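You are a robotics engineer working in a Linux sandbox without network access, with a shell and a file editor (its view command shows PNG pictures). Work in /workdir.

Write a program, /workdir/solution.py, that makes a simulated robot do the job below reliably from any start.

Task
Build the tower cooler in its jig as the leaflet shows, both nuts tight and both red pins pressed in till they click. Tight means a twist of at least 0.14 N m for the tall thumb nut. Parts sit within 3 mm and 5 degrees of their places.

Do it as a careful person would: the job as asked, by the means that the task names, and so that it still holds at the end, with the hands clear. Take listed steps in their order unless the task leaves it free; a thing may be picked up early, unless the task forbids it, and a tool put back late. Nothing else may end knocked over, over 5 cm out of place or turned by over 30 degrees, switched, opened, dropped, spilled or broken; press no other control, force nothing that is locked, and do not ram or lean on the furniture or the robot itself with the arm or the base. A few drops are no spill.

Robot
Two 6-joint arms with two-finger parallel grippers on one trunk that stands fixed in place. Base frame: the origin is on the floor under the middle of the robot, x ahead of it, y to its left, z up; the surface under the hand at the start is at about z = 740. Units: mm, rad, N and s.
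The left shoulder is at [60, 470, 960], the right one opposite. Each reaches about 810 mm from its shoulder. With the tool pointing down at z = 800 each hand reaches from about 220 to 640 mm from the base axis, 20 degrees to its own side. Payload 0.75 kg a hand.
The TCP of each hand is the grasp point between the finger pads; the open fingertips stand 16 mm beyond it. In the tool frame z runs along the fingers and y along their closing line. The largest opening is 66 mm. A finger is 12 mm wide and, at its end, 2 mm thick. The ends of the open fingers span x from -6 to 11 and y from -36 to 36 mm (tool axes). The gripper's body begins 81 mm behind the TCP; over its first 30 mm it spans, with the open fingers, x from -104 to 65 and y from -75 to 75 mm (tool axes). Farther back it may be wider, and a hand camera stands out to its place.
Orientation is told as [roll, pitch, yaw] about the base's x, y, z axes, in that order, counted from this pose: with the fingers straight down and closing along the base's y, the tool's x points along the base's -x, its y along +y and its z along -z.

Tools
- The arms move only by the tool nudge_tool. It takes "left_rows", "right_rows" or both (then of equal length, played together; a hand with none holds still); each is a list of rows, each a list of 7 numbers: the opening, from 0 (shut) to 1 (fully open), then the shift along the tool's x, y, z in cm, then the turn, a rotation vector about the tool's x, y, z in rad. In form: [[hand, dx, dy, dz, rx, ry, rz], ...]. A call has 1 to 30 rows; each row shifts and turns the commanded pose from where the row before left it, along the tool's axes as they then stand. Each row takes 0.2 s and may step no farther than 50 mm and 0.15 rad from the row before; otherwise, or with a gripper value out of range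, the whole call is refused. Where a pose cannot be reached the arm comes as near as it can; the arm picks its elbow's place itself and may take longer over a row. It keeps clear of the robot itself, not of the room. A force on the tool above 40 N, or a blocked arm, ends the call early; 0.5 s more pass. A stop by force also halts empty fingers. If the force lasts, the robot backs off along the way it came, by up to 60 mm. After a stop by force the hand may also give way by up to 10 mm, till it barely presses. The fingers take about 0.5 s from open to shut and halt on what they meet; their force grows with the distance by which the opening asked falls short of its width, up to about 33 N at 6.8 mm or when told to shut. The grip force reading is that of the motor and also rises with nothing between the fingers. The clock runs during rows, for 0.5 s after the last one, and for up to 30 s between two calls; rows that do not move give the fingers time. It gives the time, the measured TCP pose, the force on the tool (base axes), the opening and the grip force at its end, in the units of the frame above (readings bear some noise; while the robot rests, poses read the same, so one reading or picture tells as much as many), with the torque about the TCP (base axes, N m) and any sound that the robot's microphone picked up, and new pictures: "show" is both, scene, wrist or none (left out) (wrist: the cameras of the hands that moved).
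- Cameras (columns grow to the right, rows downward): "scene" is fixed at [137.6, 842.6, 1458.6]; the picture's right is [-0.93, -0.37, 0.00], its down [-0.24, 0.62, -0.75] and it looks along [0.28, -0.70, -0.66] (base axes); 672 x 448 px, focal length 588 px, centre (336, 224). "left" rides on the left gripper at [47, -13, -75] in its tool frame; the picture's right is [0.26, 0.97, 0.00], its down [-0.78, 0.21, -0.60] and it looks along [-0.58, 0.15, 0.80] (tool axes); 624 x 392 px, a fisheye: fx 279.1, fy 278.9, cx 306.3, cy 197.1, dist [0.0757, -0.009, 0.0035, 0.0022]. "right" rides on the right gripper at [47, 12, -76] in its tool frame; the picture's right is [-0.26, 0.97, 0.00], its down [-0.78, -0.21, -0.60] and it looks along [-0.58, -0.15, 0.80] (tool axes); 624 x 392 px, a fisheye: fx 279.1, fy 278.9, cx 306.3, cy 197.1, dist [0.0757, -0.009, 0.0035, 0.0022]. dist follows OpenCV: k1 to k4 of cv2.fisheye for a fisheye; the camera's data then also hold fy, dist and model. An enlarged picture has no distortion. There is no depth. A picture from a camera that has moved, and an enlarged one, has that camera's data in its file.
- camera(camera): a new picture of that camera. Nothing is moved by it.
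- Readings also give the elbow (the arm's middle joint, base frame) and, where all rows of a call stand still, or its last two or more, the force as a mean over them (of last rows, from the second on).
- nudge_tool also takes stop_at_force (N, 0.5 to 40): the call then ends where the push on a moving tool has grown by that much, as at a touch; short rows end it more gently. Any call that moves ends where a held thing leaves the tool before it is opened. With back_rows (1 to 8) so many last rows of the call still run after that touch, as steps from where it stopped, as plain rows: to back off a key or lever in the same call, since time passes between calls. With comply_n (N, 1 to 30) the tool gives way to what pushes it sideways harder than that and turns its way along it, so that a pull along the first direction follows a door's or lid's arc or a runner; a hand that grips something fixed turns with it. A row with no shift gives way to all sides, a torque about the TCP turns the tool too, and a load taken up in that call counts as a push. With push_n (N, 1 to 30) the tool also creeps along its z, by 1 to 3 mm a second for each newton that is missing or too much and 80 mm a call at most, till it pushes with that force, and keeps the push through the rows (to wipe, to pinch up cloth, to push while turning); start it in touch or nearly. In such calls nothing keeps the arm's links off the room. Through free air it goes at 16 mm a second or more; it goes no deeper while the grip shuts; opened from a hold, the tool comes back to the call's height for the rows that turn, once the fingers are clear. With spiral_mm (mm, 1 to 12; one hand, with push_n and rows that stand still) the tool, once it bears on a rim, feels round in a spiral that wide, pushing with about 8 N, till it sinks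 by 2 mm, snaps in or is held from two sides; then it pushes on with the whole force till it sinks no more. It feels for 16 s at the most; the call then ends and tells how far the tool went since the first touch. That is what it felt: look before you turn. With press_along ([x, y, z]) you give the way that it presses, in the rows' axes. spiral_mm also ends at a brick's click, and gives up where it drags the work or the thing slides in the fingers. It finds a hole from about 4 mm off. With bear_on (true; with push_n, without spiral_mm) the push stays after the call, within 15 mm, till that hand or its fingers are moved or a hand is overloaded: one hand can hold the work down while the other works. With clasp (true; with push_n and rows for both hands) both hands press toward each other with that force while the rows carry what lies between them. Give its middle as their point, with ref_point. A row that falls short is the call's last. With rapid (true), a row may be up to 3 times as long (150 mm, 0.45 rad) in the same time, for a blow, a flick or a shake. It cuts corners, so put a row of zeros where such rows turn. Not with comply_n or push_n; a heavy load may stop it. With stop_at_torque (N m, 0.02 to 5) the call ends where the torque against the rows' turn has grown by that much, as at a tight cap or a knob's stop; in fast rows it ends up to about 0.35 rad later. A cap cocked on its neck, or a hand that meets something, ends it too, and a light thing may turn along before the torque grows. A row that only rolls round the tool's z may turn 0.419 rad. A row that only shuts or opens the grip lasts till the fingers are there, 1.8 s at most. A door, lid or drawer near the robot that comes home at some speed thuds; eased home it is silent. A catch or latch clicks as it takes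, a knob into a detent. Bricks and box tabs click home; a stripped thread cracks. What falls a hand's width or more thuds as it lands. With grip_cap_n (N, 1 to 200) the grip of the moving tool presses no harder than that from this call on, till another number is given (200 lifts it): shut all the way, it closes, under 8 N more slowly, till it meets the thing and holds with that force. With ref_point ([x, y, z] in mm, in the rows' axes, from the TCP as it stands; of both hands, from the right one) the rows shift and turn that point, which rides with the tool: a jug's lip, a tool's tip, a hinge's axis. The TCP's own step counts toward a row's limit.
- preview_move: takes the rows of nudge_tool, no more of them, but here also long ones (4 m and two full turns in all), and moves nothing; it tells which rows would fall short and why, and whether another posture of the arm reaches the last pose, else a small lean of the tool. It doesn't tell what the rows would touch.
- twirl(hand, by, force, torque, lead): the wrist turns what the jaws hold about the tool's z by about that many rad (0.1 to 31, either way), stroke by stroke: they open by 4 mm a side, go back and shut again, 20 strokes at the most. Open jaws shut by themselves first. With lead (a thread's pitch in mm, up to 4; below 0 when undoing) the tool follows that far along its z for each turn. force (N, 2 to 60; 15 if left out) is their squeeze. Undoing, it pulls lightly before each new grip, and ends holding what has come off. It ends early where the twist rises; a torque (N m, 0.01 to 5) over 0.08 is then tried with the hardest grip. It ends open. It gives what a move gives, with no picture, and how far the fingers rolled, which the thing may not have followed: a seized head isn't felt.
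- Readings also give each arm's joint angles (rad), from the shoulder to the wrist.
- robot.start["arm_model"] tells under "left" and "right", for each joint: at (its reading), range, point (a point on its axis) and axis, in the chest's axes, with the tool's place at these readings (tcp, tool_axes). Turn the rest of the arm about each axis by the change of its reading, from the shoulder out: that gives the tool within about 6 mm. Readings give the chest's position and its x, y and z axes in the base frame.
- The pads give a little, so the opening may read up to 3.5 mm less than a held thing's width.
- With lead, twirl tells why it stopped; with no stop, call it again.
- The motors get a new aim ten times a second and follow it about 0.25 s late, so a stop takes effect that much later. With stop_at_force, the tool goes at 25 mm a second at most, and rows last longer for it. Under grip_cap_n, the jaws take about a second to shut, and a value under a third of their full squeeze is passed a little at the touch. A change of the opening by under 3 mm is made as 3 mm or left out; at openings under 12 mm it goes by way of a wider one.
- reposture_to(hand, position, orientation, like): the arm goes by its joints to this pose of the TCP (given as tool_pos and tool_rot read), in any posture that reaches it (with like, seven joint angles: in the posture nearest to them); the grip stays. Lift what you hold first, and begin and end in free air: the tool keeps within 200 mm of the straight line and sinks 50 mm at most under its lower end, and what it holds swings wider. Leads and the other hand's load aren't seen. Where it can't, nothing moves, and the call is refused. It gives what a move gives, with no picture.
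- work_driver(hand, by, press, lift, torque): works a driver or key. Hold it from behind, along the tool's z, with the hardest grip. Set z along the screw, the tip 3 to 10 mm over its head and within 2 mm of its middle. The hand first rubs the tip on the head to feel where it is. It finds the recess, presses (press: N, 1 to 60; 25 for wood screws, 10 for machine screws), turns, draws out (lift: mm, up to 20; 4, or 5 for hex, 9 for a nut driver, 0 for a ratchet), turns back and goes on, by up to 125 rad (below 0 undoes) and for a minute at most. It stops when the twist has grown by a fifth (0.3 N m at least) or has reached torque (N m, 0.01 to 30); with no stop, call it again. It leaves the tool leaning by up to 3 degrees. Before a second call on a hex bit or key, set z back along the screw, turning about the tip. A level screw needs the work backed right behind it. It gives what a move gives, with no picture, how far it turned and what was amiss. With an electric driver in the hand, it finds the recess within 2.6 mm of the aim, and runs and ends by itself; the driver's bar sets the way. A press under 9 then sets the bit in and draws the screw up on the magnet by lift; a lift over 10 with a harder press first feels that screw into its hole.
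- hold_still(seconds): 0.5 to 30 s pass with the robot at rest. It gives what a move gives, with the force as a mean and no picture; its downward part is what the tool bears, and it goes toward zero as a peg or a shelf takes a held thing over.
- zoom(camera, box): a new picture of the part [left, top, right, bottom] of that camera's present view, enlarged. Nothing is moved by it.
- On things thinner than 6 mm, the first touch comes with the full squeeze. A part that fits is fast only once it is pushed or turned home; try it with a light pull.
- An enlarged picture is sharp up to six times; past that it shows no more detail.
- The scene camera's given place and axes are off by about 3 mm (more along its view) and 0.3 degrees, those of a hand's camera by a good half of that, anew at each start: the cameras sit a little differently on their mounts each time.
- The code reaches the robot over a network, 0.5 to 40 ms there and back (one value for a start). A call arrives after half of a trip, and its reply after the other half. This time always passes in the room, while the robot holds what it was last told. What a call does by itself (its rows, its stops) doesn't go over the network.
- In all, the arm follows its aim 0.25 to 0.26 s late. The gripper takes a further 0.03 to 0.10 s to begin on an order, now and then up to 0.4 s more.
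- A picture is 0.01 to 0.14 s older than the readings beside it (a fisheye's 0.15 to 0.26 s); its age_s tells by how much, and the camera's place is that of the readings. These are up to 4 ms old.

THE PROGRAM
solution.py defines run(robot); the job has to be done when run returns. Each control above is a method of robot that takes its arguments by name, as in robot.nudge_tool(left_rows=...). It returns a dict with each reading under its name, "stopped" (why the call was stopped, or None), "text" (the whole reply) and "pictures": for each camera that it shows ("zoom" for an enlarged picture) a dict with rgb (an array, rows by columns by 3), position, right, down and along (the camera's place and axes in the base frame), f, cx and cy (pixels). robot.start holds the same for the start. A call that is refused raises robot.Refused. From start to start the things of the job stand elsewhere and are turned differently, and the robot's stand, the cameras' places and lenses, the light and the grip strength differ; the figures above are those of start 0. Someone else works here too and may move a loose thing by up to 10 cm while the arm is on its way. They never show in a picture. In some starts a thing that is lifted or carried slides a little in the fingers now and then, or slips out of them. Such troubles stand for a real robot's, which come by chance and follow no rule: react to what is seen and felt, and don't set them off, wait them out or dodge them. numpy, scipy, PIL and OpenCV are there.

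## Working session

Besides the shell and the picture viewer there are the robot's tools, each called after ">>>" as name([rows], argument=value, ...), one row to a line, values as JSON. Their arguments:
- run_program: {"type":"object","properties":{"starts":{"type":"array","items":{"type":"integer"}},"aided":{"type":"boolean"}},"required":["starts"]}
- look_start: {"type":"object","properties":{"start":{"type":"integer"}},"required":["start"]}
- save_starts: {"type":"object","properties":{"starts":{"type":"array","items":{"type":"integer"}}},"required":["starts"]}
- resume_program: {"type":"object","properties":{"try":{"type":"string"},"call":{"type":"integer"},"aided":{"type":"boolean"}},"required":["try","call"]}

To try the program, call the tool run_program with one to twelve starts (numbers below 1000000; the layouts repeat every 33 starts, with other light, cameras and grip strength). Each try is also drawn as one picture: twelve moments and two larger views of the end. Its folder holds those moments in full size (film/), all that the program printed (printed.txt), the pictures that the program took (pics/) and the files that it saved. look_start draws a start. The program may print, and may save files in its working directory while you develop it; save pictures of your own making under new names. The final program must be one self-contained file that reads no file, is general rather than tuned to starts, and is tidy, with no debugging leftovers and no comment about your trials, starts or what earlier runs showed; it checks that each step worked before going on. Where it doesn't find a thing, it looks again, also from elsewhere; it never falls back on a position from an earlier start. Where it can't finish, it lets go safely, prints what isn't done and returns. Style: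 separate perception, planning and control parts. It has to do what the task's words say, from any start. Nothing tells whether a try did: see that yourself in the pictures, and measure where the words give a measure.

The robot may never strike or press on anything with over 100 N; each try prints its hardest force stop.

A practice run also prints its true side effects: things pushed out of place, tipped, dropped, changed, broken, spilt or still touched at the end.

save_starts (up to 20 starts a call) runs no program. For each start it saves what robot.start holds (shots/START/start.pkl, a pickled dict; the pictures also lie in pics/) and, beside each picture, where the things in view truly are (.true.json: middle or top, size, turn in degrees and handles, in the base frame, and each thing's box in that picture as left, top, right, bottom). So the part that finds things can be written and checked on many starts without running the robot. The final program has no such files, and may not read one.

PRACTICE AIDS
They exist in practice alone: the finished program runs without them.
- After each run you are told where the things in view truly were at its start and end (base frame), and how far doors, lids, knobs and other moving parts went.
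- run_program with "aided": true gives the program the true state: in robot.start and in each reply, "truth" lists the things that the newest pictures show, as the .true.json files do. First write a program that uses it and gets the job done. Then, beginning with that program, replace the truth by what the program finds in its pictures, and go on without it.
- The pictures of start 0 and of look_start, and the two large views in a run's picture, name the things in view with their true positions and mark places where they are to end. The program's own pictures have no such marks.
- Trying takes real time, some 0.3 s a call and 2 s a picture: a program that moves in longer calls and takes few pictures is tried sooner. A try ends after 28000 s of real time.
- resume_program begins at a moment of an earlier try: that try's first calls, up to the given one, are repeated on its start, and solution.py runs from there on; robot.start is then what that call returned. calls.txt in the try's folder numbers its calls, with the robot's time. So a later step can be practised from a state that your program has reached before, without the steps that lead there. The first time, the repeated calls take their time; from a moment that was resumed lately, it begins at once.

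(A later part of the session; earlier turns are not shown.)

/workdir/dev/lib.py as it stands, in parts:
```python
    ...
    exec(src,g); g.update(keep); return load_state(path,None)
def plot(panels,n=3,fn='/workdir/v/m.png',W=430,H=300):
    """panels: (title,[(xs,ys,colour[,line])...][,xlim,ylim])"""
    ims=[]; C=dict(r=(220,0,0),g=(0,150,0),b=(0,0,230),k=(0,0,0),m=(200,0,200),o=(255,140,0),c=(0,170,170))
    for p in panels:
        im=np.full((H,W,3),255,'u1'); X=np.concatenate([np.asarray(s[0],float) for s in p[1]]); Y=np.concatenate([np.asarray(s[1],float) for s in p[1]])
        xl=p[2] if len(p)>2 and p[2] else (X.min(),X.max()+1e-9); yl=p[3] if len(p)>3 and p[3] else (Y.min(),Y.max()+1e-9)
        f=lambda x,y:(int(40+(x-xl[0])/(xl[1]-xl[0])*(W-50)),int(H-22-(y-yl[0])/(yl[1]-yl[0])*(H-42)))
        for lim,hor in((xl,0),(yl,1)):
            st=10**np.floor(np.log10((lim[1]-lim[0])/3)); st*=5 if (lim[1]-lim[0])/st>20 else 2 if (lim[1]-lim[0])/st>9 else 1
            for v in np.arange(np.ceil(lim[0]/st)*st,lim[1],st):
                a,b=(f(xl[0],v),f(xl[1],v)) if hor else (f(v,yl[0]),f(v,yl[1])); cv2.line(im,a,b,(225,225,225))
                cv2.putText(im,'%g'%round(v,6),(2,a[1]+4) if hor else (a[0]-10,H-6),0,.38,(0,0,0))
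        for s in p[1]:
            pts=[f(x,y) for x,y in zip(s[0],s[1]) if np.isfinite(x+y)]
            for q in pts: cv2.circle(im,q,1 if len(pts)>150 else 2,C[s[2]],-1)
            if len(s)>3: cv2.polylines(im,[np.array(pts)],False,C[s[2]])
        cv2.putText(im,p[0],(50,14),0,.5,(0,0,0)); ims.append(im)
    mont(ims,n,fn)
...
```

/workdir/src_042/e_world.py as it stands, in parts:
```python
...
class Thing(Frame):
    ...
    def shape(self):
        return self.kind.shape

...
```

>>> run_program(starts=[350,352,30,31,32,401,405,409,413,417,421,425], aided=false)

```text
start 350: the program ran to its end; ended at 1026 s after 782 calls; force stops 0; side effects: none; picture: runs/043_start350/film.png
truly, at the start (base frame, mm): grooved base middle [242.0, -106.0, 755.0], turned 24.0 degrees; u-shaped heat pipe middle [443.0, -300.0, 799.0], turned -90.0 degrees; u-shaped heat pipe middle [481.0, -300.0, 799.0], turned -90.0 degrees; u-shaped heat pipe middle [517.0, -300.0, 799.0], turned -90.0 degrees; clamp bridge middle [372.0, -427.0, 758.0], turned 170.0 degrees; copper fin pack middle [352.0, 321.0, 744.0], turned -131.0 degrees; copper fin pack middle [317.0, 49.0, 744.0], turned 82.0 degrees; aluminium fin pack middle [240.0, 305.0, 744.0], turned -119.0 degrees; aluminium fin pack middle [559.0, -42.0, 744.0], turned -71.0 degrees; aluminium fin pack middle [260.0, 152.0, 744.0], turned -174.0 degrees; aluminium fin pack middle [410.0, 109.0, 744.0], turned -61.0 degrees; aluminium fin pack middle [519.0, 89.0, 744.0], turned 10.0 degrees; top cover middle [482.0, 235.0, 748.0], turned -167.0 degrees; clip-on fan middle [575.0, -357.0, 781.0], turned 86.0 degrees; clip-on fan middle [291.0, -221.0, 781.0], turned 143.0 degrees; tall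 thumb nut middle [445.0, -198.0, 751.0], turned 106.0 degrees
truly, at the end (base frame, mm): grooved base middle [540.0, -143.0, 755.0], turned 22.0 degrees; u-shaped heat pipe middle [443.0, -300.0, 799.0], turned -90.0 degrees; u-shaped heat pipe middle [481.0, -300.0, 799.0], turned -90.0 degrees; u-shaped heat pipe middle [517.0, -300.0, 799.0], turned -90.0 degrees; clamp bridge middle [372.0, -427.0, 758.0], turned 170.0 degrees; copper fin pack middle [352.0, 321.0, 744.0], turned -131.0 degrees; copper fin pack middle [317.0, 49.0, 744.0], turned 82.0 degrees; aluminium fin pack middle [240.0, 305.0, 744.0], turned -119.0 degrees; aluminium fin pack middle [559.0, -42.0, 744.0], turned -71.0 degrees; aluminium fin pack middle [260.0, 152.0, 744.0], turned -174.0 degrees; aluminium fin pack middle [410.0, 109.0, 744.0], turned -61.0 degrees; aluminium fin pack middle [519.0, 89.0, 744.0], turned 10.0 degrees; top cover middle [482.0, 235.0, 748.0], turned -167.0 degrees; clip-on fan middle [575.0, -357.0, 781.0], turned 86.0 degrees; clip-on fan middle [291.0, -221.0, 781.0], turned 143.0 degrees; tall thumb nut middle [445.0, -198.0, 751.0], turned 106.0 degrees
the red pin is not where it was; trying again
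the base would not go into its seat; trying again
the base would not go into its seat; trying again
the base would not go into its seat; trying again
the base would not go into its seat; trying again
the base would not go into its seat; trying again
the base would not go into its seat; trying again
the base would not go into its seat; trying again
the base would not go into its seat; trying again
the left arm was stopped: stopped in row 7 (left hand): the arm was blocked; the commanded pose is now the measured one; trying again
the base would not go into its seat; trying again
Giving up: the base would not go into its seat
Not done: base, heat pipe, heat pipe, heat pipe, bridge, thumb nut, thumb nut, copper pack, copper pack, aluminium pack, aluminium pack, aluminium pack, aluminium pack, aluminium pack, cover, fan, fan, red pin, red pin

start 352: the program ran to its end; ended at 1143 s after 826 calls; force stops 0; side effects: none; picture: runs/043_start352/film.png
truly, at the start (base frame, mm): grooved base middle [342.0, -90.0, 755.0], turned 55.0 degrees; u-shaped heat pipe middle [443.0, -150.0, 799.0], turned -90.0 degrees; u-shaped heat pipe middle [481.0, -150.0, 799.0], turned -90.0 degrees; u-shaped heat pipe middle [517.0, -150.0, 799.0], turned -90.0 degrees; clamp bridge middle [384.0, -292.0, 758.0], turned 104.0 degrees; copper fin pack middle [402.0, 401.0, 744.0], turned -108.0 degrees; copper fin pack middle [200.0, 213.0, 744.0], turned 97.0 degrees; aluminium fin pack middle [301.0, 360.0, 744.0], turned 71.0 degrees; aluminium fin pack middle [348.0, 194.0, 744.0], turned 141.0 degrees; aluminium fin pack middle [603.0, 407.0, 744.0], turned 71.0 degrees; aluminium fin pack middle [274.0, 31.0, 744.0], turned -19.0 degrees; aluminium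 fin pack middle [534.0, 274.0, 744.0], turned -27.0 degrees; top cover middle [511.0, 411.0, 748.0], turned -86.0 degrees; clip-on fan middle [393.0, -412.0, 781.0], turned -39.0 degrees; clip-on fan middle [593.0, -444.0, 781.0], turned 107.0 degrees; tall thumb nut middle [254.0, -181.0, 751.0], turned -22.0 degrees
truly, at the end (base frame, mm): grooved base middle [410.0, 50.0, 763.0], turned 89.0 degrees; u-shaped heat pipe middle [394.0, 50.0, 811.0], turned -90.0 degrees; u-shaped heat pipe middle [410.0, 50.0, 811.0], turned -90.0 degrees; u-shaped heat pipe middle [426.0, 50.0, 811.0], turned -90.0 degrees; clamp bridge middle [410.0, 50.0, 770.0], turned -90.0 degrees; copper fin pack middle [410.0, 50.0, 792.0], turned -90.0 degrees; copper fin pack middle [410.0, 50.0, 801.0], turned -90.0 degrees; aluminium fin pack middle [410.0, 50.0, 835.0], turned -90.0 degrees; aluminium fin pack middle [410.0, 50.0, 826.0], turned -90.0 degrees; aluminium fin pack middle [410.0, 50.0, 844.0], turned 90.0 degrees; aluminium fin pack middle [410.0, 50.0, 818.0], turned -90.0 degrees; aluminium fin pack middle [410.0, 50.0, 809.0], turned -90.0 degrees; top cover middle [409.0, 50.0, 856.0], turned 90.0 degrees; clip-on fan middle [434.0, 50.0, 837.0], turned 90.0 degrees; clip-on fan middle [385.0, 50.0, 837.0], turned -90.0 degrees; tall thumb nut middle [354.0, 50.0, 784.0], turned 168.0 degrees
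the nut is tight, with a twist of 0.27 N m
the nut is tight, with a twist of 0.33 N m
the red pin lies otherwise than it seemed; trying again
the pin has clicked
the pin has clicked
The cooler is built.

start 30: the program ran to its end; ended at 1112 s after 833 calls; force stops 0; side effects: none; picture: runs/043_start30/film.png
truly, at the start (base frame, mm): grooved base middle [263.0, -589.0, 755.0], turned 78.0 degrees; u-shaped heat pipe middle [443.0, -300.0, 799.0], turned -90.0 degrees; u-shaped heat pipe middle [481.0, -300.0, 799.0], turned -90.0 degrees; u-shaped heat pipe middle [517.0, -300.0, 799.0], turned -90.0 degrees; clamp bridge middle [297.0, -443.0, 758.0], turned 64.0 degrees; copper fin pack middle [430.0, 212.0, 744.0], turned 139.0 degrees; copper fin pack middle [273.0, 56.0, 744.0], turned -135.0 degrees; aluminium fin pack middle [255.0, 308.0, 744.0], turned -36.0 degrees; aluminium fin pack middle [270.0, -233.0, 744.0], turned -8.0 degrees; aluminium fin pack middle [249.0, 195.0, 744.0], turned 179.0 degrees; aluminium fin pack middle [380.0, -208.0, 744.0], turned -65.0 degrees; aluminium fin pack middle [464.0, 32.0, 744.0], turned 1.0 degrees; top cover middle [449.0, 355.0, 748.0], turned 166.0 degrees; clip-on fan middle [554.0, -484.0, 781.0], turned -26.0 degrees; clip-on fan middle [559.0, -85.0, 781.0], turned -168.0 degrees; tall thumb nut middle [426.0, -532.0, 751.0], turned 74.0 degrees
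truly, at the end (base frame, mm): grooved base middle [410.0, -100.0, 763.0], turned 90.0 degrees; u-shaped heat pipe middle [394.0, -100.0, 811.0], turned 90.0 degrees; u-shaped heat pipe middle [410.0, -100.0, 811.0], turned 90.0 degrees; u-shaped heat pipe middle [426.0, -100.0, 811.0], turned 90.0 degrees; clamp bridge middle [410.0, -100.0, 770.0], turned -91.0 degrees; copper fin pack middle [410.0, -100.0, 801.0], turned -90.0 degrees; copper fin pack middle [410.0, -100.0, 792.0], turned -90.0 degrees; aluminium fin pack middle [409.0, -100.0, 826.0], turned 90.0 degrees; aluminium fin pack middle [409.0, -100.0, 809.0], turned 90.0 degrees; aluminium fin pack middle [409.0, -100.0, 835.0], turned -90.0 degrees; aluminium fin pack middle [409.0, -100.0, 818.0], turned -90.0 degrees; aluminium fin pack middle [409.0, -100.0, 844.0], turned -90.0 degrees; top cover middle [409.0, -100.0, 856.0], turned -90.0 degrees; clip-on fan middle [433.0, -100.0, 837.0], turned 90.0 degrees; clip-on fan middle [384.0, -100.0, 837.0], turned -90.0 degrees; tall thumb nut middle [354.0, -100.0, 784.0], turned 109.0 degrees
the nut is tight, with a twist of 0.32 N m
the nut is tight, with a twist of 0.28 N m
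the red pin would not go into its seat; trying again
the pin has clicked
the pin has clicked
The cooler is built.

start 31: the program ran to its end; ended at 1629 s after 1141 calls; force stops 0; side effects: none; picture: runs/043_start31/film.png
truly, at the start (base frame, mm): grooved base middle [414.0, -140.0, 755.0], turned 127.0 degrees; u-shaped heat pipe middle [543.0, -200.0, 799.0], turned -90.0 degrees; u-shaped heat pipe middle [581.0, -200.0, 799.0], turned -90.0 degrees; u-shaped heat pipe middle [617.0, -200.0, 799.0], turned -90.0 degrees; clamp bridge middle [527.0, -355.0, 758.0], turned -165.0 degrees; copper fin pack middle [769.0, 334.0, 744.0], turned -81.0 degrees; copper fin pack middle [345.0, 91.0, 744.0], turned -148.0 degrees; aluminium fin pack middle [432.0, 206.0, 744.0], turned -124.0 degrees; aluminium fin pack middle [516.0, 429.0, 744.0], turned -176.0 degrees; aluminium fin pack middle [381.0, 335.0, 744.0], turned 128.0 degrees; aluminium fin pack middle [338.0, -19.0, 744.0], turned 79.0 degrees; aluminium fin pack middle [588.0, 131.0, 744.0], turned 27.0 degrees; top cover middle [640.0, 327.0, 748.0], turned 14.0 degrees; clip-on fan middle [319.0, -326.0, 781.0], turned 20.0 degrees; clip-on fan middle [438.0, -397.0, 781.0], turned 151.0 degrees; tall thumb nut middle [644.0, -362.0, 751.0], turned 34.0 degrees
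truly, at the end (base frame, mm): grooved base middle [510.0, 0.0, 763.0], turned -90.0 degrees; u-shaped heat pipe middle [495.0, 0.0, 811.0], turned -90.0 degrees; u-shaped heat pipe middle [511.0, 0.0, 811.0], turned -90.0 degrees; u-shaped heat pipe middle [527.0, 0.0, 811.0], turned -90.0 degrees; clamp bridge middle [510.0, 1.0, 770.0], turned 90.0 degrees; copper fin pack middle [511.0, 1.0, 801.0], turned -90.0 degrees; copper fin pack middle [511.0, 1.0, 792.0], turned -90.0 degrees; aluminium fin pack middle [511.0, 1.0, 818.0], turned 90.0 degrees; aluminium fin pack middle [511.0, 1.0, 835.0], turned -90.0 degrees; aluminium fin pack middle [511.0, 1.0, 809.0], turned -90.0 degrees; aluminium fin pack middle [511.0, 1.0, 826.0], turned 90.0 degrees; aluminium fin pack middle [511.0, 1.0, 844.0], turned -90.0 degrees; top cover middle [512.0, 1.0, 856.0], turned -90.0 degrees; clip-on fan middle [487.0, 0.0, 837.0], turned -90.0 degrees; clip-on fan middle [536.0, 0.0, 837.0], turned 90.0 degrees; tall thumb nut middle [566.0, 0.0, 784.0], turned 72.0 degrees
the base slipped out of the right hand; trying again
the heat pipe slipped out of the right hand; trying again
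the bridge is not where it was; trying again
the nut is tight, with a twist of 0.32 N m
the thumb nut cannot be seated as it is held; trying again
the nut is tight, with a twist of 0.21 N m
the pin has clicked
the red pin is not where it was; trying again
the pin has not clicked; trying again
the pin has clicked
The cooler is built.

start 32: the program ran to its end; ended at 1711 s after 1203 calls; force stops 1, the hardest at 53 N; side effects: none; picture: runs/043_start32/film.png
truly, at the start (base frame, mm): grooved base middle [401.0, -142.0, 755.0], turned 18.0 degrees; u-shaped heat pipe middle [543.0, -250.0, 799.0], turned -90.0 degrees; u-shaped heat pipe middle [581.0, -250.0, 799.0], turned -90.0 degrees; u-shaped heat pipe middle [617.0, -250.0, 799.0], turned -90.0 degrees; clamp bridge middle [427.0, -503.0, 758.0], turned -6.0 degrees; copper fin pack middle [695.0, 240.0, 744.0], turned 111.0 degrees; copper fin pack middle [352.0, 73.0, 744.0], turned 37.0 degrees; aluminium fin pack middle [325.0, 381.0, 744.0], turned -169.0 degrees; aluminium fin pack middle [421.0, 180.0, 744.0], turned -163.0 degrees; aluminium fin pack middle [439.0, 298.0, 744.0], turned 99.0 degrees; aluminium fin pack middle [601.0, 341.0, 744.0], turned -72.0 degrees; aluminium fin pack middle [557.0, 117.0, 744.0], turned 42.0 degrees; top cover middle [538.0, 243.0, 748.0], turned -176.0 degrees; clip-on fan middle [499.0, -545.0, 781.0], turned 177.0 degrees; clip-on fan middle [691.0, -519.0, 781.0], turned -42.0 degrees; tall thumb nut middle [299.0, -313.0, 751.0], turned 63.0 degrees
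truly, at the end (base frame, mm): grooved base middle [510.0, -50.0, 763.0], turned -90.0 degrees; u-shaped heat pipe middle [493.0, -50.0, 811.0], turned -90.0 degrees; u-shaped heat pipe middle [509.0, -50.0, 811.0], turned -90.0 degrees; u-shaped heat pipe middle [525.0, -50.0, 811.0], turned -90.0 degrees; clamp bridge middle [510.0, -51.0, 770.0], turned -91.0 degrees; copper fin pack middle [510.0, -50.0, 801.0], turned 91.0 degrees; copper fin pack middle [510.0, -50.0, 792.0], turned 91.0 degrees; aluminium fin pack middle [510.0, -50.0, 809.0], turned -89.0 degrees; aluminium fin pack middle [509.0, -50.0, 835.0], turned 90.0 degrees; aluminium fin pack middle [509.0, -50.0, 818.0], turned -90.0 degrees; aluminium fin pack middle [509.0, -50.0, 826.0], turned -90.0 degrees; aluminium fin pack middle [509.0, -50.0, 844.0], turned -90.0 degrees; top cover middle [509.0, -50.0, 856.0], turned 90.0 degrees; clip-on fan middle [485.0, -51.0, 837.0], turned -90.0 degrees; clip-on fan middle [533.0, -50.0, 837.0], turned 91.0 degrees; tall thumb nut middle [566.0, -50.0, 784.0], turned -128.0 degrees
the red pin lies otherwise than it seemed; trying again
the right arm was stopped: stopped in row 1 (right hand): the force on the tool passed its limit at 53 N (the readings are from after the stop); the commanded pose is now the measured one; trying again
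the nut is tight, with a twist of 0.24 N m
the nut is tight, with a twist of 0.17 N m
the aluminium pack is not where it was; trying again
the cover is not where it was; trying again
the pin has clicked
the red pin seems to be out of reach; trying again
the red pin seems to be out of reach; trying again
the red pin seems to be out of reach; trying again
the red pin seems to be out of reach; trying again
the red pin seems to be out of reach; trying again
the red pin seems to be out of reach; trying again
the red pin seems to be out of reach; trying again
the red pin seems to be out of reach; trying again
the red pin seems to be out of reach; trying again
the red pin seems to be out of reach; trying again
Giving up: the red pin seems to be out of reach
Not done: red pin

start 401: the program ran to its end; ended at 1531 s after 1093 calls; force stops 0; side effects: none; picture: runs/043_start401/film.png
truly, at the start (base frame, mm): grooved base middle [349.0, -86.0, 755.0], turned 50.0 degrees; u-shaped heat pipe middle [493.0, -200.0, 799.0], turned -90.0 degrees; u-shaped heat pipe middle [531.0, -200.0, 799.0], turned -90.0 degrees; u-shaped heat pipe middle [567.0, -200.0, 799.0], turned -90.0 degrees; clamp bridge middle [312.0, -321.0, 758.0], turned 6.0 degrees; copper fin pack middle [598.0, 189.0, 744.0], turned 24.0 degrees; copper fin pack middle [480.0, 232.0, 744.0], turned -128.0 degrees; aluminium fin pack middle [335.0, 430.0, 744.0], turned 130.0 degrees; aluminium fin pack middle [321.0, 63.0, 744.0], turned -88.0 degrees; aluminium fin pack middle [483.0, 366.0, 744.0], turned -55.0 degrees; aluminium fin pack middle [670.0, 343.0, 744.0], turned -61.0 degrees; aluminium fin pack middle [614.0, -21.0, 744.0], turned 138.0 degrees; top cover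 middle [425.0, 132.0, 748.0], turned 171.0 degrees; clip-on fan middle [487.0, -115.0, 781.0], turned -112.0 degrees; clip-on fan middle [606.0, -384.0, 781.0], turned 136.0 degrees; tall thumb nut middle [504.0, -521.0, 751.0], turned -137.0 degrees
truly, at the end (base frame, mm): grooved base middle [460.0, 0.0, 763.0], turned 90.0 degrees; u-shaped heat pipe middle [444.0, 0.0, 811.0], turned -90.0 degrees; u-shaped heat pipe middle [460.0, 0.0, 811.0], turned -90.0 degrees; u-shaped heat pipe middle [476.0, 0.0, 811.0], turned -90.0 degrees; clamp bridge middle [460.0, -1.0, 770.0], turned -90.0 degrees; copper fin pack middle [460.0, 1.0, 801.0], turned 90.0 degrees; copper fin pack middle [460.0, 0.0, 792.0], turned -90.0 degrees; aluminium fin pack middle [460.0, 1.0, 818.0], turned -90.0 degrees; aluminium fin pack middle [460.0, 1.0, 809.0], turned -90.0 degrees; aluminium fin pack middle [460.0, 1.0, 835.0], turned 90.0 degrees; aluminium fin pack middle [461.0, 0.0, 844.0], turned -90.0 degrees; aluminium fin pack middle [460.0, 1.0, 826.0], turned 90.0 degrees; top cover middle [461.0, 0.0, 856.0], turned 90.0 degrees; clip-on fan middle [436.0, 0.0, 837.0], turned -90.0 degrees; clip-on fan middle [485.0, 0.0, 837.0], turned 90.0 degrees; tall thumb nut middle [404.0, 0.0, 784.0], turned 151.0 degrees
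the nut is tight, with a twist of 0.19 N m
the thumb nut is not where it was; trying again
the nut is tight, with a twist of 0.21 N m
the copper pack slipped out of the left hand; trying again
the copper pack slipped out of the left hand; trying again
the pin has clicked
the pin has clicked
The cooler is built.

start 405: the program ran to its end; ended at 1188 s after 868 calls; force stops 1, the hardest at 42 N; side effects: none; picture: runs/043_start405/film.png
truly, at the start (base frame, mm): grooved base middle [297.0, -179.0, 755.0], turned -60.0 degrees; u-shaped heat pipe middle [443.0, -250.0, 799.0], turned -90.0 degrees; u-shaped heat pipe middle [481.0, -250.0, 799.0], turned -90.0 degrees; u-shaped heat pipe middle [517.0, -250.0, 799.0], turned -90.0 degrees; clamp bridge middle [404.0, -391.0, 758.0], turned 52.0 degrees; copper fin pack middle [587.0, 220.0, 744.0], turned 112.0 degrees; copper fin pack middle [335.0, 85.0, 744.0], turned 133.0 degrees; aluminium fin pack middle [234.0, 323.0, 744.0], turned -7.0 degrees; aluminium fin pack middle [233.0, 237.0, 744.0], turned 179.0 degrees; aluminium fin pack middle [456.0, 375.0, 744.0], turned -98.0 degrees; aluminium fin pack middle [379.0, 210.0, 744.0], turned -69.0 degrees; aluminium fin pack middle [521.0, 59.0, 744.0], turned -16.0 degrees; top cover middle [482.0, 193.0, 748.0], turned 78.0 degrees; clip-on fan middle [663.0, -456.0, 781.0], turned -141.0 degrees; clip-on fan middle [580.0, -442.0, 781.0], turned -107.0 degrees; tall thumb nut middle [232.0, -8.0, 751.0], turned 87.0 degrees
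truly, at the end (base frame, mm): grooved base middle [410.0, -50.0, 763.0], turned 89.0 degrees; u-shaped heat pipe middle [393.0, -50.0, 811.0], turned 90.0 degrees; u-shaped heat pipe middle [425.0, -50.0, 811.0], turned 90.0 degrees; u-shaped heat pipe middle [409.0, -50.0, 811.0], turned 90.0 degrees; clamp bridge middle [410.0, -50.0, 770.0], turned -90.0 degrees; copper fin pack middle [410.0, -50.0, 792.0], turned 90.0 degrees; copper fin pack middle [410.0, -50.0, 801.0], turned 90.0 degrees; aluminium fin pack middle [409.0, -50.0, 818.0], turned 90.0 degrees; aluminium fin pack middle [409.0, -50.0, 826.0], turned -90.0 degrees; aluminium fin pack middle [409.0, -50.0, 835.0], turned 90.0 degrees; aluminium fin pack middle [409.0, -50.0, 809.0], turned 90.0 degrees; aluminium fin pack middle [409.0, -50.0, 844.0], turned -90.0 degrees; top cover middle [409.0, -50.0, 856.0], turned -90.0 degrees; clip-on fan middle [384.0, -51.0, 837.0], turned -89.0 degrees; clip-on fan middle [433.0, -50.0, 837.0], turned 90.0 degrees; tall thumb nut middle [466.0, -50.0, 784.0], turned -107.0 degrees
the thumb nut is not where it was; trying again
the right arm was stopped: stopped in row 1 (right hand): the force on the tool passed its limit at 42 N (the readings are from after the stop); the commanded pose is now the measured one; trying again
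the nut is tight, with a twist of 0.23 N m
the nut is tight, with a twist of 0.19 N m
the pin has clicked
the pin has clicked
The cooler is built.

start 409: the program ran to its end; ended at 1909 s after 1376 calls; force stops 0; side effects: none; picture: runs/043_start409/film.png
truly, at the start (base frame, mm): grooved base middle [325.0, -121.0, 755.0], turned 33.0 degrees; u-shaped heat pipe middle [493.0, -200.0, 799.0], turned -90.0 degrees; u-shaped heat pipe middle [531.0, -200.0, 799.0], turned -90.0 degrees; u-shaped heat pipe middle [567.0, -200.0, 799.0], turned -90.0 degrees; clamp bridge middle [693.0, -408.0, 758.0], turned 103.0 degrees; copper fin pack middle [464.0, 341.0, 744.0], turned -85.0 degrees; copper fin pack middle [278.0, 66.0, 744.0], turned 75.0 degrees; aluminium fin pack middle [282.0, 354.0, 744.0], turned 126.0 degrees; aluminium fin pack middle [377.0, 157.0, 744.0], turned -111.0 degrees; aluminium fin pack middle [379.0, 357.0, 744.0], turned -92.0 degrees; aluminium fin pack middle [576.0, -77.0, 744.0], turned -115.0 degrees; aluminium fin pack middle [499.0, 144.0, 744.0], turned -95.0 degrees; top cover middle [609.0, 278.0, 748.0], turned 15.0 degrees; clip-on fan middle [332.0, -331.0, 781.0], turned -119.0 degrees; clip-on fan middle [445.0, -219.0, 781.0], turned -73.0 degrees; tall thumb nut middle [241.0, -304.0, 751.0], turned 19.0 degrees
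truly, at the end (base frame, mm): grooved base middle [460.0, 0.0, 763.0], turned 90.0 degrees; u-shaped heat pipe middle [475.0, 0.0, 811.0], turned -90.0 degrees; clamp bridge middle [460.0, 0.0, 770.0], turned -90.0 degrees; copper fin pack middle [459.0, 0.0, 792.0], turned 90.0 degrees; copper fin pack middle [459.0, 0.0, 801.0], turned 90.0 degrees; aluminium fin pack middle [459.0, 0.0, 809.0], turned -90.0 degrees; aluminium fin pack middle [459.0, 0.0, 818.0], turned 90.0 degrees; aluminium fin pack middle [318.0, -167.0, 744.0], turned -135.0 degrees; aluminium fin pack middle [573.0, 135.0, 744.0], turned 157.0 degrees; aluminium fin pack middle [398.0, 182.0, 744.0], turned 135.0 degrees; top cover middle [609.0, 278.0, 748.0], turned 15.0 degrees; clip-on fan middle [332.0, -331.0, 781.0], turned -119.0 degrees; clip-on fan middle [445.0, -219.0, 781.0], turned -73.0 degrees; tall thumb nut middle [516.0, 0.0, 784.0], turned 41.0 degrees; tall thumb nut middle [404.0, 0.0, 784.0], turned 160.0 degrees; push pin middle [400.0, -308.0, 746.0], turned -99.0 degrees
the nut is tight, with a twist of 0.25 N m
the nut is tight, with a twist of 0.22 N m
the aluminium pack does not sit in its place; trying again
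the aluminium pack does not sit in its place; trying again
the aluminium pack seems to be out of reach; trying again
the aluminium pack would not go into its seat; trying again
the aluminium pack would not go into its seat; trying again
the aluminium pack would not go into its seat; trying again
the aluminium pack would not go into its seat; trying again
the aluminium pack would not go into its seat; trying again
the aluminium pack would not go into its seat; trying again
the aluminium pack would not go into its seat; trying again
Giving up: the aluminium pack would not go into its seat
Not done: aluminium pack, aluminium pack, aluminium pack, cover, fan, fan, red pin, red pin

start 413: the program ran to its end; ended at 1146 s after 889 calls; force stops 0; side effects: none; picture: runs/043_start413/film.png
truly, at the start (base frame, mm): grooved base middle [448.0, -198.0, 755.0], turned 113.0 degrees; u-shaped heat pipe middle [493.0, -50.0, 799.0], turned -90.0 degrees; u-shaped heat pipe middle [531.0, -50.0, 799.0], turned -90.0 degrees; u-shaped heat pipe middle [567.0, -50.0, 799.0], turned -90.0 degrees; clamp bridge middle [329.0, 4.0, 758.0], turned -46.0 degrees; copper fin pack middle [485.0, 414.0, 744.0], turned 59.0 degrees; copper fin pack middle [315.0, 299.0, 744.0], turned 176.0 degrees; aluminium fin pack middle [367.0, 577.0, 744.0], turned -59.0 degrees; aluminium fin pack middle [300.0, 118.0, 744.0], turned -165.0 degrees; aluminium fin pack middle [340.0, 438.0, 744.0], turned 96.0 degrees; aluminium fin pack middle [720.0, 407.0, 744.0], turned 37.0 degrees; aluminium fin pack middle [617.0, 206.0, 744.0], turned -137.0 degrees; top cover middle [463.0, 304.0, 748.0], turned 156.0 degrees; clip-on fan middle [412.0, -94.0, 781.0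], turned 2.0 degrees; clip-on fan middle [402.0, -357.0, 781.0], turned -130.0 degrees; tall thumb nut middle [322.0, -335.0, 751.0], turned 82.0 degrees
truly, at the end (base frame, mm): grooved base middle [460.0, 150.0, 763.0], turned 90.0 degrees; u-shaped heat pipe middle [476.0, 150.0, 811.0], turned -90.0 degrees; u-shaped heat pipe middle [460.0, 150.0, 811.0], turned -90.0 degrees; u-shaped heat pipe middle [444.0, 150.0, 811.0], turned -90.0 degrees; clamp bridge middle [460.0, 151.0, 770.0], turned 90.0 degrees; copper fin pack middle [460.0, 151.0, 792.0], turned 90.0 degrees; copper fin pack middle [460.0, 151.0, 801.0], turned -90.0 degrees; aluminium fin pack middle [460.0, 151.0, 818.0], turned 90.0 degrees; aluminium fin pack middle [460.0, 150.0, 809.0], turned 90.0 degrees; aluminium fin pack middle [460.0, 151.0, 826.0], turned 90.0 degrees; aluminium fin pack middle [459.0, 151.0, 835.0], turned -90.0 degrees; aluminium fin pack middle [459.0, 151.0, 844.0], turned 90.0 degrees; top cover middle [459.0, 151.0, 856.0], turned 90.0 degrees; clip-on fan middle [484.0, 151.0, 837.0], turned 90.0 degrees; clip-on fan middle [435.0, 151.0, 837.0], turned -90.0 degrees; tall thumb nut middle [404.0, 150.0, 784.0], turned -130.0 degrees
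the nut is tight, with a twist of 0.24 N m
the nut is tight, with a twist of 0.22 N m
the pin has clicked
the pin has clicked
The cooler is built.

start 417: the program ran to its end; ended at 1169 s after 861 calls; force stops 0; side effects: none; picture: runs/043_start417/film.png
truly, at the start (base frame, mm): grooved base middle [248.0, -57.0, 755.0], turned -180.0 degrees; u-shaped heat pipe middle [443.0, -200.0, 799.0], turned -90.0 degrees; u-shaped heat pipe middle [481.0, -200.0, 799.0], turned -90.0 degrees; u-shaped heat pipe middle [517.0, -200.0, 799.0], turned -90.0 degrees; clamp bridge middle [532.0, -489.0, 758.0], turned -134.0 degrees; copper fin pack middle [511.0, 115.0, 744.0], turned -9.0 degrees; copper fin pack middle [225.0, 79.0, 744.0], turned 149.0 degrees; aluminium fin pack middle [382.0, 175.0, 744.0], turned 135.0 degrees; aluminium fin pack middle [472.0, 445.0, 744.0], turned 169.0 degrees; aluminium fin pack middle [267.0, 231.0, 744.0], turned 80.0 degrees; aluminium fin pack middle [525.0, 211.0, 744.0], turned -9.0 degrees; aluminium fin pack middle [561.0, -71.0, 744.0], turned 93.0 degrees; top cover middle [482.0, 313.0, 748.0], turned -99.0 degrees; clip-on fan middle [318.0, -194.0, 781.0], turned 89.0 degrees; clip-on fan middle [310.0, -369.0, 781.0], turned 153.0 degrees; tall thumb nut middle [310.0, -261.0, 751.0], turned -112.0 degrees
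truly, at the end (base frame, mm): grooved base middle [410.0, 0.0, 763.0], turned 90.0 degrees; u-shaped heat pipe middle [394.0, 0.0, 811.0], turned -90.0 degrees; u-shaped heat pipe middle [410.0, 0.0, 811.0], turned -90.0 degrees; u-shaped heat pipe middle [426.0, 0.0, 811.0], turned -90.0 degrees; clamp bridge middle [410.0, 0.0, 770.0], turned 90.0 degrees; copper fin pack middle [410.0, 0.0, 801.0], turned -90.0 degrees; copper fin pack middle [410.0, 0.0, 792.0], turned -90.0 degrees; aluminium fin pack middle [410.0, 0.0, 826.0], turned -90.0 degrees; aluminium fin pack middle [410.0, 0.0, 809.0], turned -90.0 degrees; aluminium fin pack middle [409.0, 0.0, 835.0], turned -90.0 degrees; aluminium fin pack middle [410.0, 0.0, 818.0], turned -90.0 degrees; aluminium fin pack middle [409.0, 0.0, 844.0], turned 90.0 degrees; top cover middle [409.0, 0.0, 856.0], turned 90.0 degrees; clip-on fan middle [385.0, 1.0, 837.0], turned -90.0 degrees; clip-on fan middle [434.0, 0.0, 837.0], turned 90.0 degrees; tall thumb nut middle [354.0, 0.0, 784.0], turned 125.0 degrees
the nut is tight, with a twist of 0.24 N m
the nut is tight, with a twist of 0.29 N m
the pin has clicked
the pin has clicked
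The cooler is built.

start 421: the program ran to its end; ended at 1711 s after 1294 calls; force stops 1, the hardest at 40 N; side effects: none; picture: runs/043_start421/film.png
truly, at the start (base frame, mm): grooved base middle [444.0, -156.0, 755.0], turned -155.0 degrees; u-shaped heat pipe middle [543.0, -200.0, 799.0], turned -90.0 degrees; u-shaped heat pipe middle [581.0, -200.0, 799.0], turned -90.0 degrees; u-shaped heat pipe middle [617.0, -200.0, 799.0], turned -90.0 degrees; clamp bridge middle [417.0, -376.0, 758.0], turned 175.0 degrees; copper fin pack middle [476.0, 299.0, 744.0], turned 9.0 degrees; copper fin pack middle [361.0, 246.0, 744.0], turned -116.0 degrees; aluminium fin pack middle [356.0, 33.0, 744.0], turned 158.0 degrees; aluminium fin pack middle [369.0, 129.0, 744.0], turned -14.0 degrees; aluminium fin pack middle [335.0, 391.0, 744.0], turned 96.0 degrees; aluminium fin pack middle [625.0, 208.0, 744.0], turned -75.0 degrees; aluminium fin pack middle [639.0, 82.0, 744.0], turned 85.0 degrees; top cover middle [725.0, 317.0, 748.0], turned -46.0 degrees; clip-on fan middle [329.0, -377.0, 781.0], turned 123.0 degrees; clip-on fan middle [509.0, -434.0, 781.0], turned -100.0 degrees; tall thumb nut middle [487.0, -365.0, 751.0], turned -2.0 degrees
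truly, at the end (base frame, mm): grooved base middle [510.0, 0.0, 763.0], turned -90.0 degrees; u-shaped heat pipe middle [494.0, 0.0, 811.0], turned -90.0 degrees; u-shaped heat pipe middle [510.0, 0.0, 811.0], turned -90.0 degrees; u-shaped heat pipe middle [526.0, 0.0, 811.0], turned -90.0 degrees; clamp bridge middle [510.0, 0.0, 770.0], turned 90.0 degrees; copper fin pack middle [511.0, 0.0, 801.0], turned -90.0 degrees; copper fin pack middle [511.0, 0.0, 792.0], turned 90.0 degrees; aluminium fin pack middle [511.0, 0.0, 818.0], turned 90.0 degrees; aluminium fin pack middle [510.0, 1.0, 835.0], turned -90.0 degrees; aluminium fin pack middle [511.0, 0.0, 809.0], turned -90.0 degrees; aluminium fin pack middle [511.0, 0.0, 826.0], turned -90.0 degrees; aluminium fin pack middle [511.0, 1.0, 844.0], turned 90.0 degrees; top cover middle [511.0, 1.0, 856.0], turned -90.0 degrees; clip-on fan middle [535.0, 1.0, 837.0], turned 90.0 degrees; clip-on fan middle [487.0, 0.0, 837.0], turned -90.0 degrees; tall thumb nut middle [566.0, -1.0, 784.0], turned 19.0 degrees
the heat pipe would not go into its seat; trying again
the heat pipe slipped out of the right hand; trying again
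the thumb nut slipped out of the right hand; trying again
the nut is tight, with a twist of 0.25 N m
the nut is tight, with a twist of 0.20 N m
the pin has not clicked; trying again
the pin has not clicked; trying again
the pin has clicked
the pin has clicked
The cooler is built.

start 425: the program ran to its end; ended at 1110 s after 844 calls; force stops 0; side effects: none; picture: runs/043_start425/film.png
truly, at the start (base frame, mm): grooved base middle [214.0, -163.0, 755.0], turned -169.0 degrees; u-shaped heat pipe middle [443.0, -300.0, 799.0], turned -90.0 degrees; u-shaped heat pipe middle [481.0, -300.0, 799.0], turned -90.0 degrees; u-shaped heat pipe middle [517.0, -300.0, 799.0], turned -90.0 degrees; clamp bridge middle [350.0, -245.0, 758.0], turned 16.0 degrees; copper fin pack middle [441.0, 206.0, 744.0], turned -99.0 degrees; copper fin pack middle [310.0, 54.0, 744.0], turned 21.0 degrees; aluminium fin pack middle [251.0, 201.0, 744.0], turned -105.0 degrees; aluminium fin pack middle [439.0, 68.0, 744.0], turned 15.0 degrees; aluminium fin pack middle [337.0, 204.0, 744.0], turned -91.0 degrees; aluminium fin pack middle [614.0, 273.0, 744.0], turned 145.0 degrees; aluminium fin pack middle [560.0, -38.0, 744.0], turned -77.0 degrees; top cover middle [565.0, 179.0, 748.0], turned 176.0 degrees; clip-on fan middle [453.0, -472.0, 781.0], turned 129.0 degrees; clip-on fan middle [656.0, -297.0, 781.0], turned 85.0 degrees; tall thumb nut middle [252.0, -473.0, 751.0], turned 138.0 degrees
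truly, at the end (base frame, mm): grooved base middle [410.0, -100.0, 763.0], turned -90.0 degrees; u-shaped heat pipe middle [394.0, -100.0, 811.0], turned -90.0 degrees; u-shaped heat pipe middle [410.0, -100.0, 811.0], turned -90.0 degrees; u-shaped heat pipe middle [426.0, -100.0, 811.0], turned -90.0 degrees; clamp bridge middle [410.0, -100.0, 770.0], turned -91.0 degrees; copper fin pack middle [410.0, -100.0, 801.0], turned 91.0 degrees; copper fin pack middle [410.0, -100.0, 792.0], turned -89.0 degrees; aluminium fin pack middle [410.0, -100.0, 826.0], turned -90.0 degrees; aluminium fin pack middle [410.0, -100.0, 818.0], turned -90.0 degrees; aluminium fin pack middle [410.0, -100.0, 809.0], turned 90.0 degrees; aluminium fin pack middle [410.0, -100.0, 835.0], turned 90.0 degrees; aluminium fin pack middle [410.0, -100.0, 844.0], turned -90.0 degrees; top cover middle [410.0, -100.0, 856.0], turned 91.0 degrees; clip-on fan middle [435.0, -100.0, 837.0], turned 91.0 degrees; clip-on fan middle [385.0, -100.0, 837.0], turned -89.0 degrees; tall thumb nut middle [354.0, -100.0, 784.0], turned -5.0 degrees
the nut is tight, with a twist of 0.31 N m
the nut is tight, with a twist of 0.23 N m
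the pin has clicked
the pin has clicked
The cooler is built.
```

```bash
cd /workdir; for s in 350 32 409; do ls runs/043_start$s | tr '\n' ' '; ls runs/043_start$s/pics | wc -l; done; ls runs/043_start409/pics | tail -6; sed -n 600,604p runs/043_start409/calls.txt | cut -c1-260; cat runs/043_start409/pics/$(ls runs/043_start409/pics | grep json | tail -1) | head -c 600
```

```text
calls.txt film film.png pics printed.txt solution.py 200
calls.txt film film.png pics printed.txt solution.py 308
calls.txt film film.png pics printed.txt solution.py 332
972_zoom.json
972_zoom.png
976_zoom.json
976_zoom.png
995_zoom.json
995_zoom.png
600 852.6 s nudge_tool
601 852.6 s zoom
602 854.0 s nudge_tool
603 854.7 s nudge_tool
604 855.4 s nudge_tool
{"position": [465.8, -16.4, 982.5], "right": [-0.9682, -0.243, 0.0584], "down": [-0.2208, 0.9411, 0.256], "along": [-0.1172, 0.235, -0.9649], "f": 562.5, "cx": 326.0, "cy": 410.0, "age_s": 0.209}
```

View /workdir/runs/043_start409/film.png

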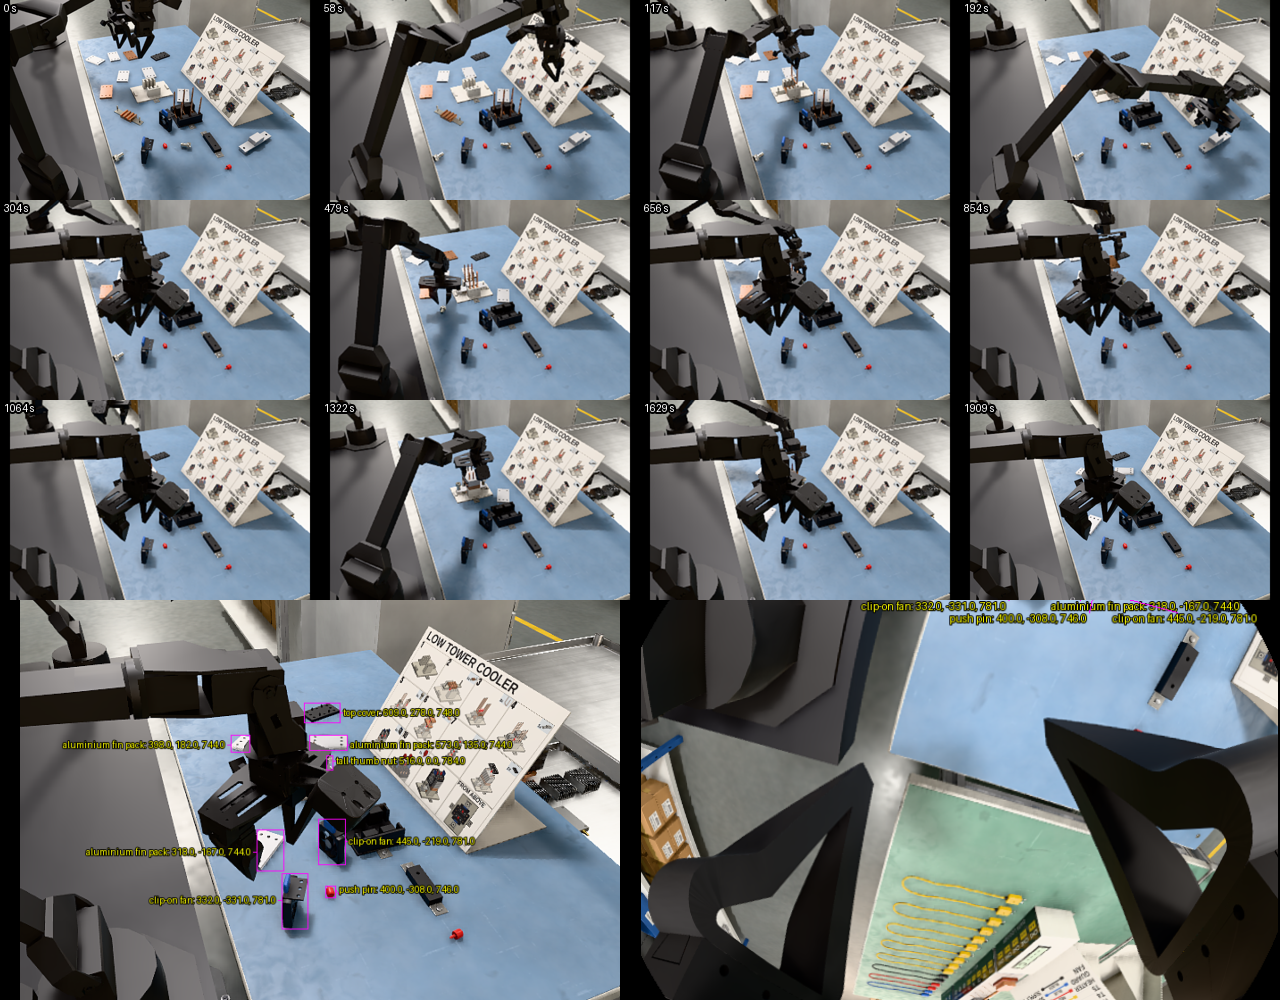

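```bash
cd /workdir; cat > dev/pm.py <<'E'
import sys,glob,cv2,numpy as np
run,lo,hi=sys.argv[1],int(sys.argv[2]),int(sys.argv[3]); S=int(sys.argv[4]) if len(sys.argv)>4 else 250; stepn=int(sys.argv[5]) if len(sys.argv)>5 else 1
fs=sorted((int(f.split('/')[-1].split('_')[0]),f) for f in glob.glob(f'/workdir/runs/{run}/pics/*.png'))
fs=[x for x in fs if lo<=x[0]<=hi][::stepn]; ims=[]
for n,f in fs:
    im=cv2.imread(f); k=S/max(im.shape[:2]); im=cv2.resize(im,None,fx=k,fy=k,interpolation=cv2.INTER_AREA)[:S,:S]
    im=np.pad(im,((0,S-im.shape[0]),(0,S-im.shape[1]),(0,0))); cv2.putText(im,str(n),(3,16),0,.55,(0,255,255),2); ims.append(im)
n=max(1,1500//S)
while len(ims)%n: ims.append(ims[0]*0)
cv2.imwrite('/workdir/v/m.png',np.vstack([np.hstack(ims[i:i+n]) for i in range(0,len(ims),n)])); print(len(fs))
E
python3 dev/pm.py 043_start409 640 830 214
```

```text
39
```

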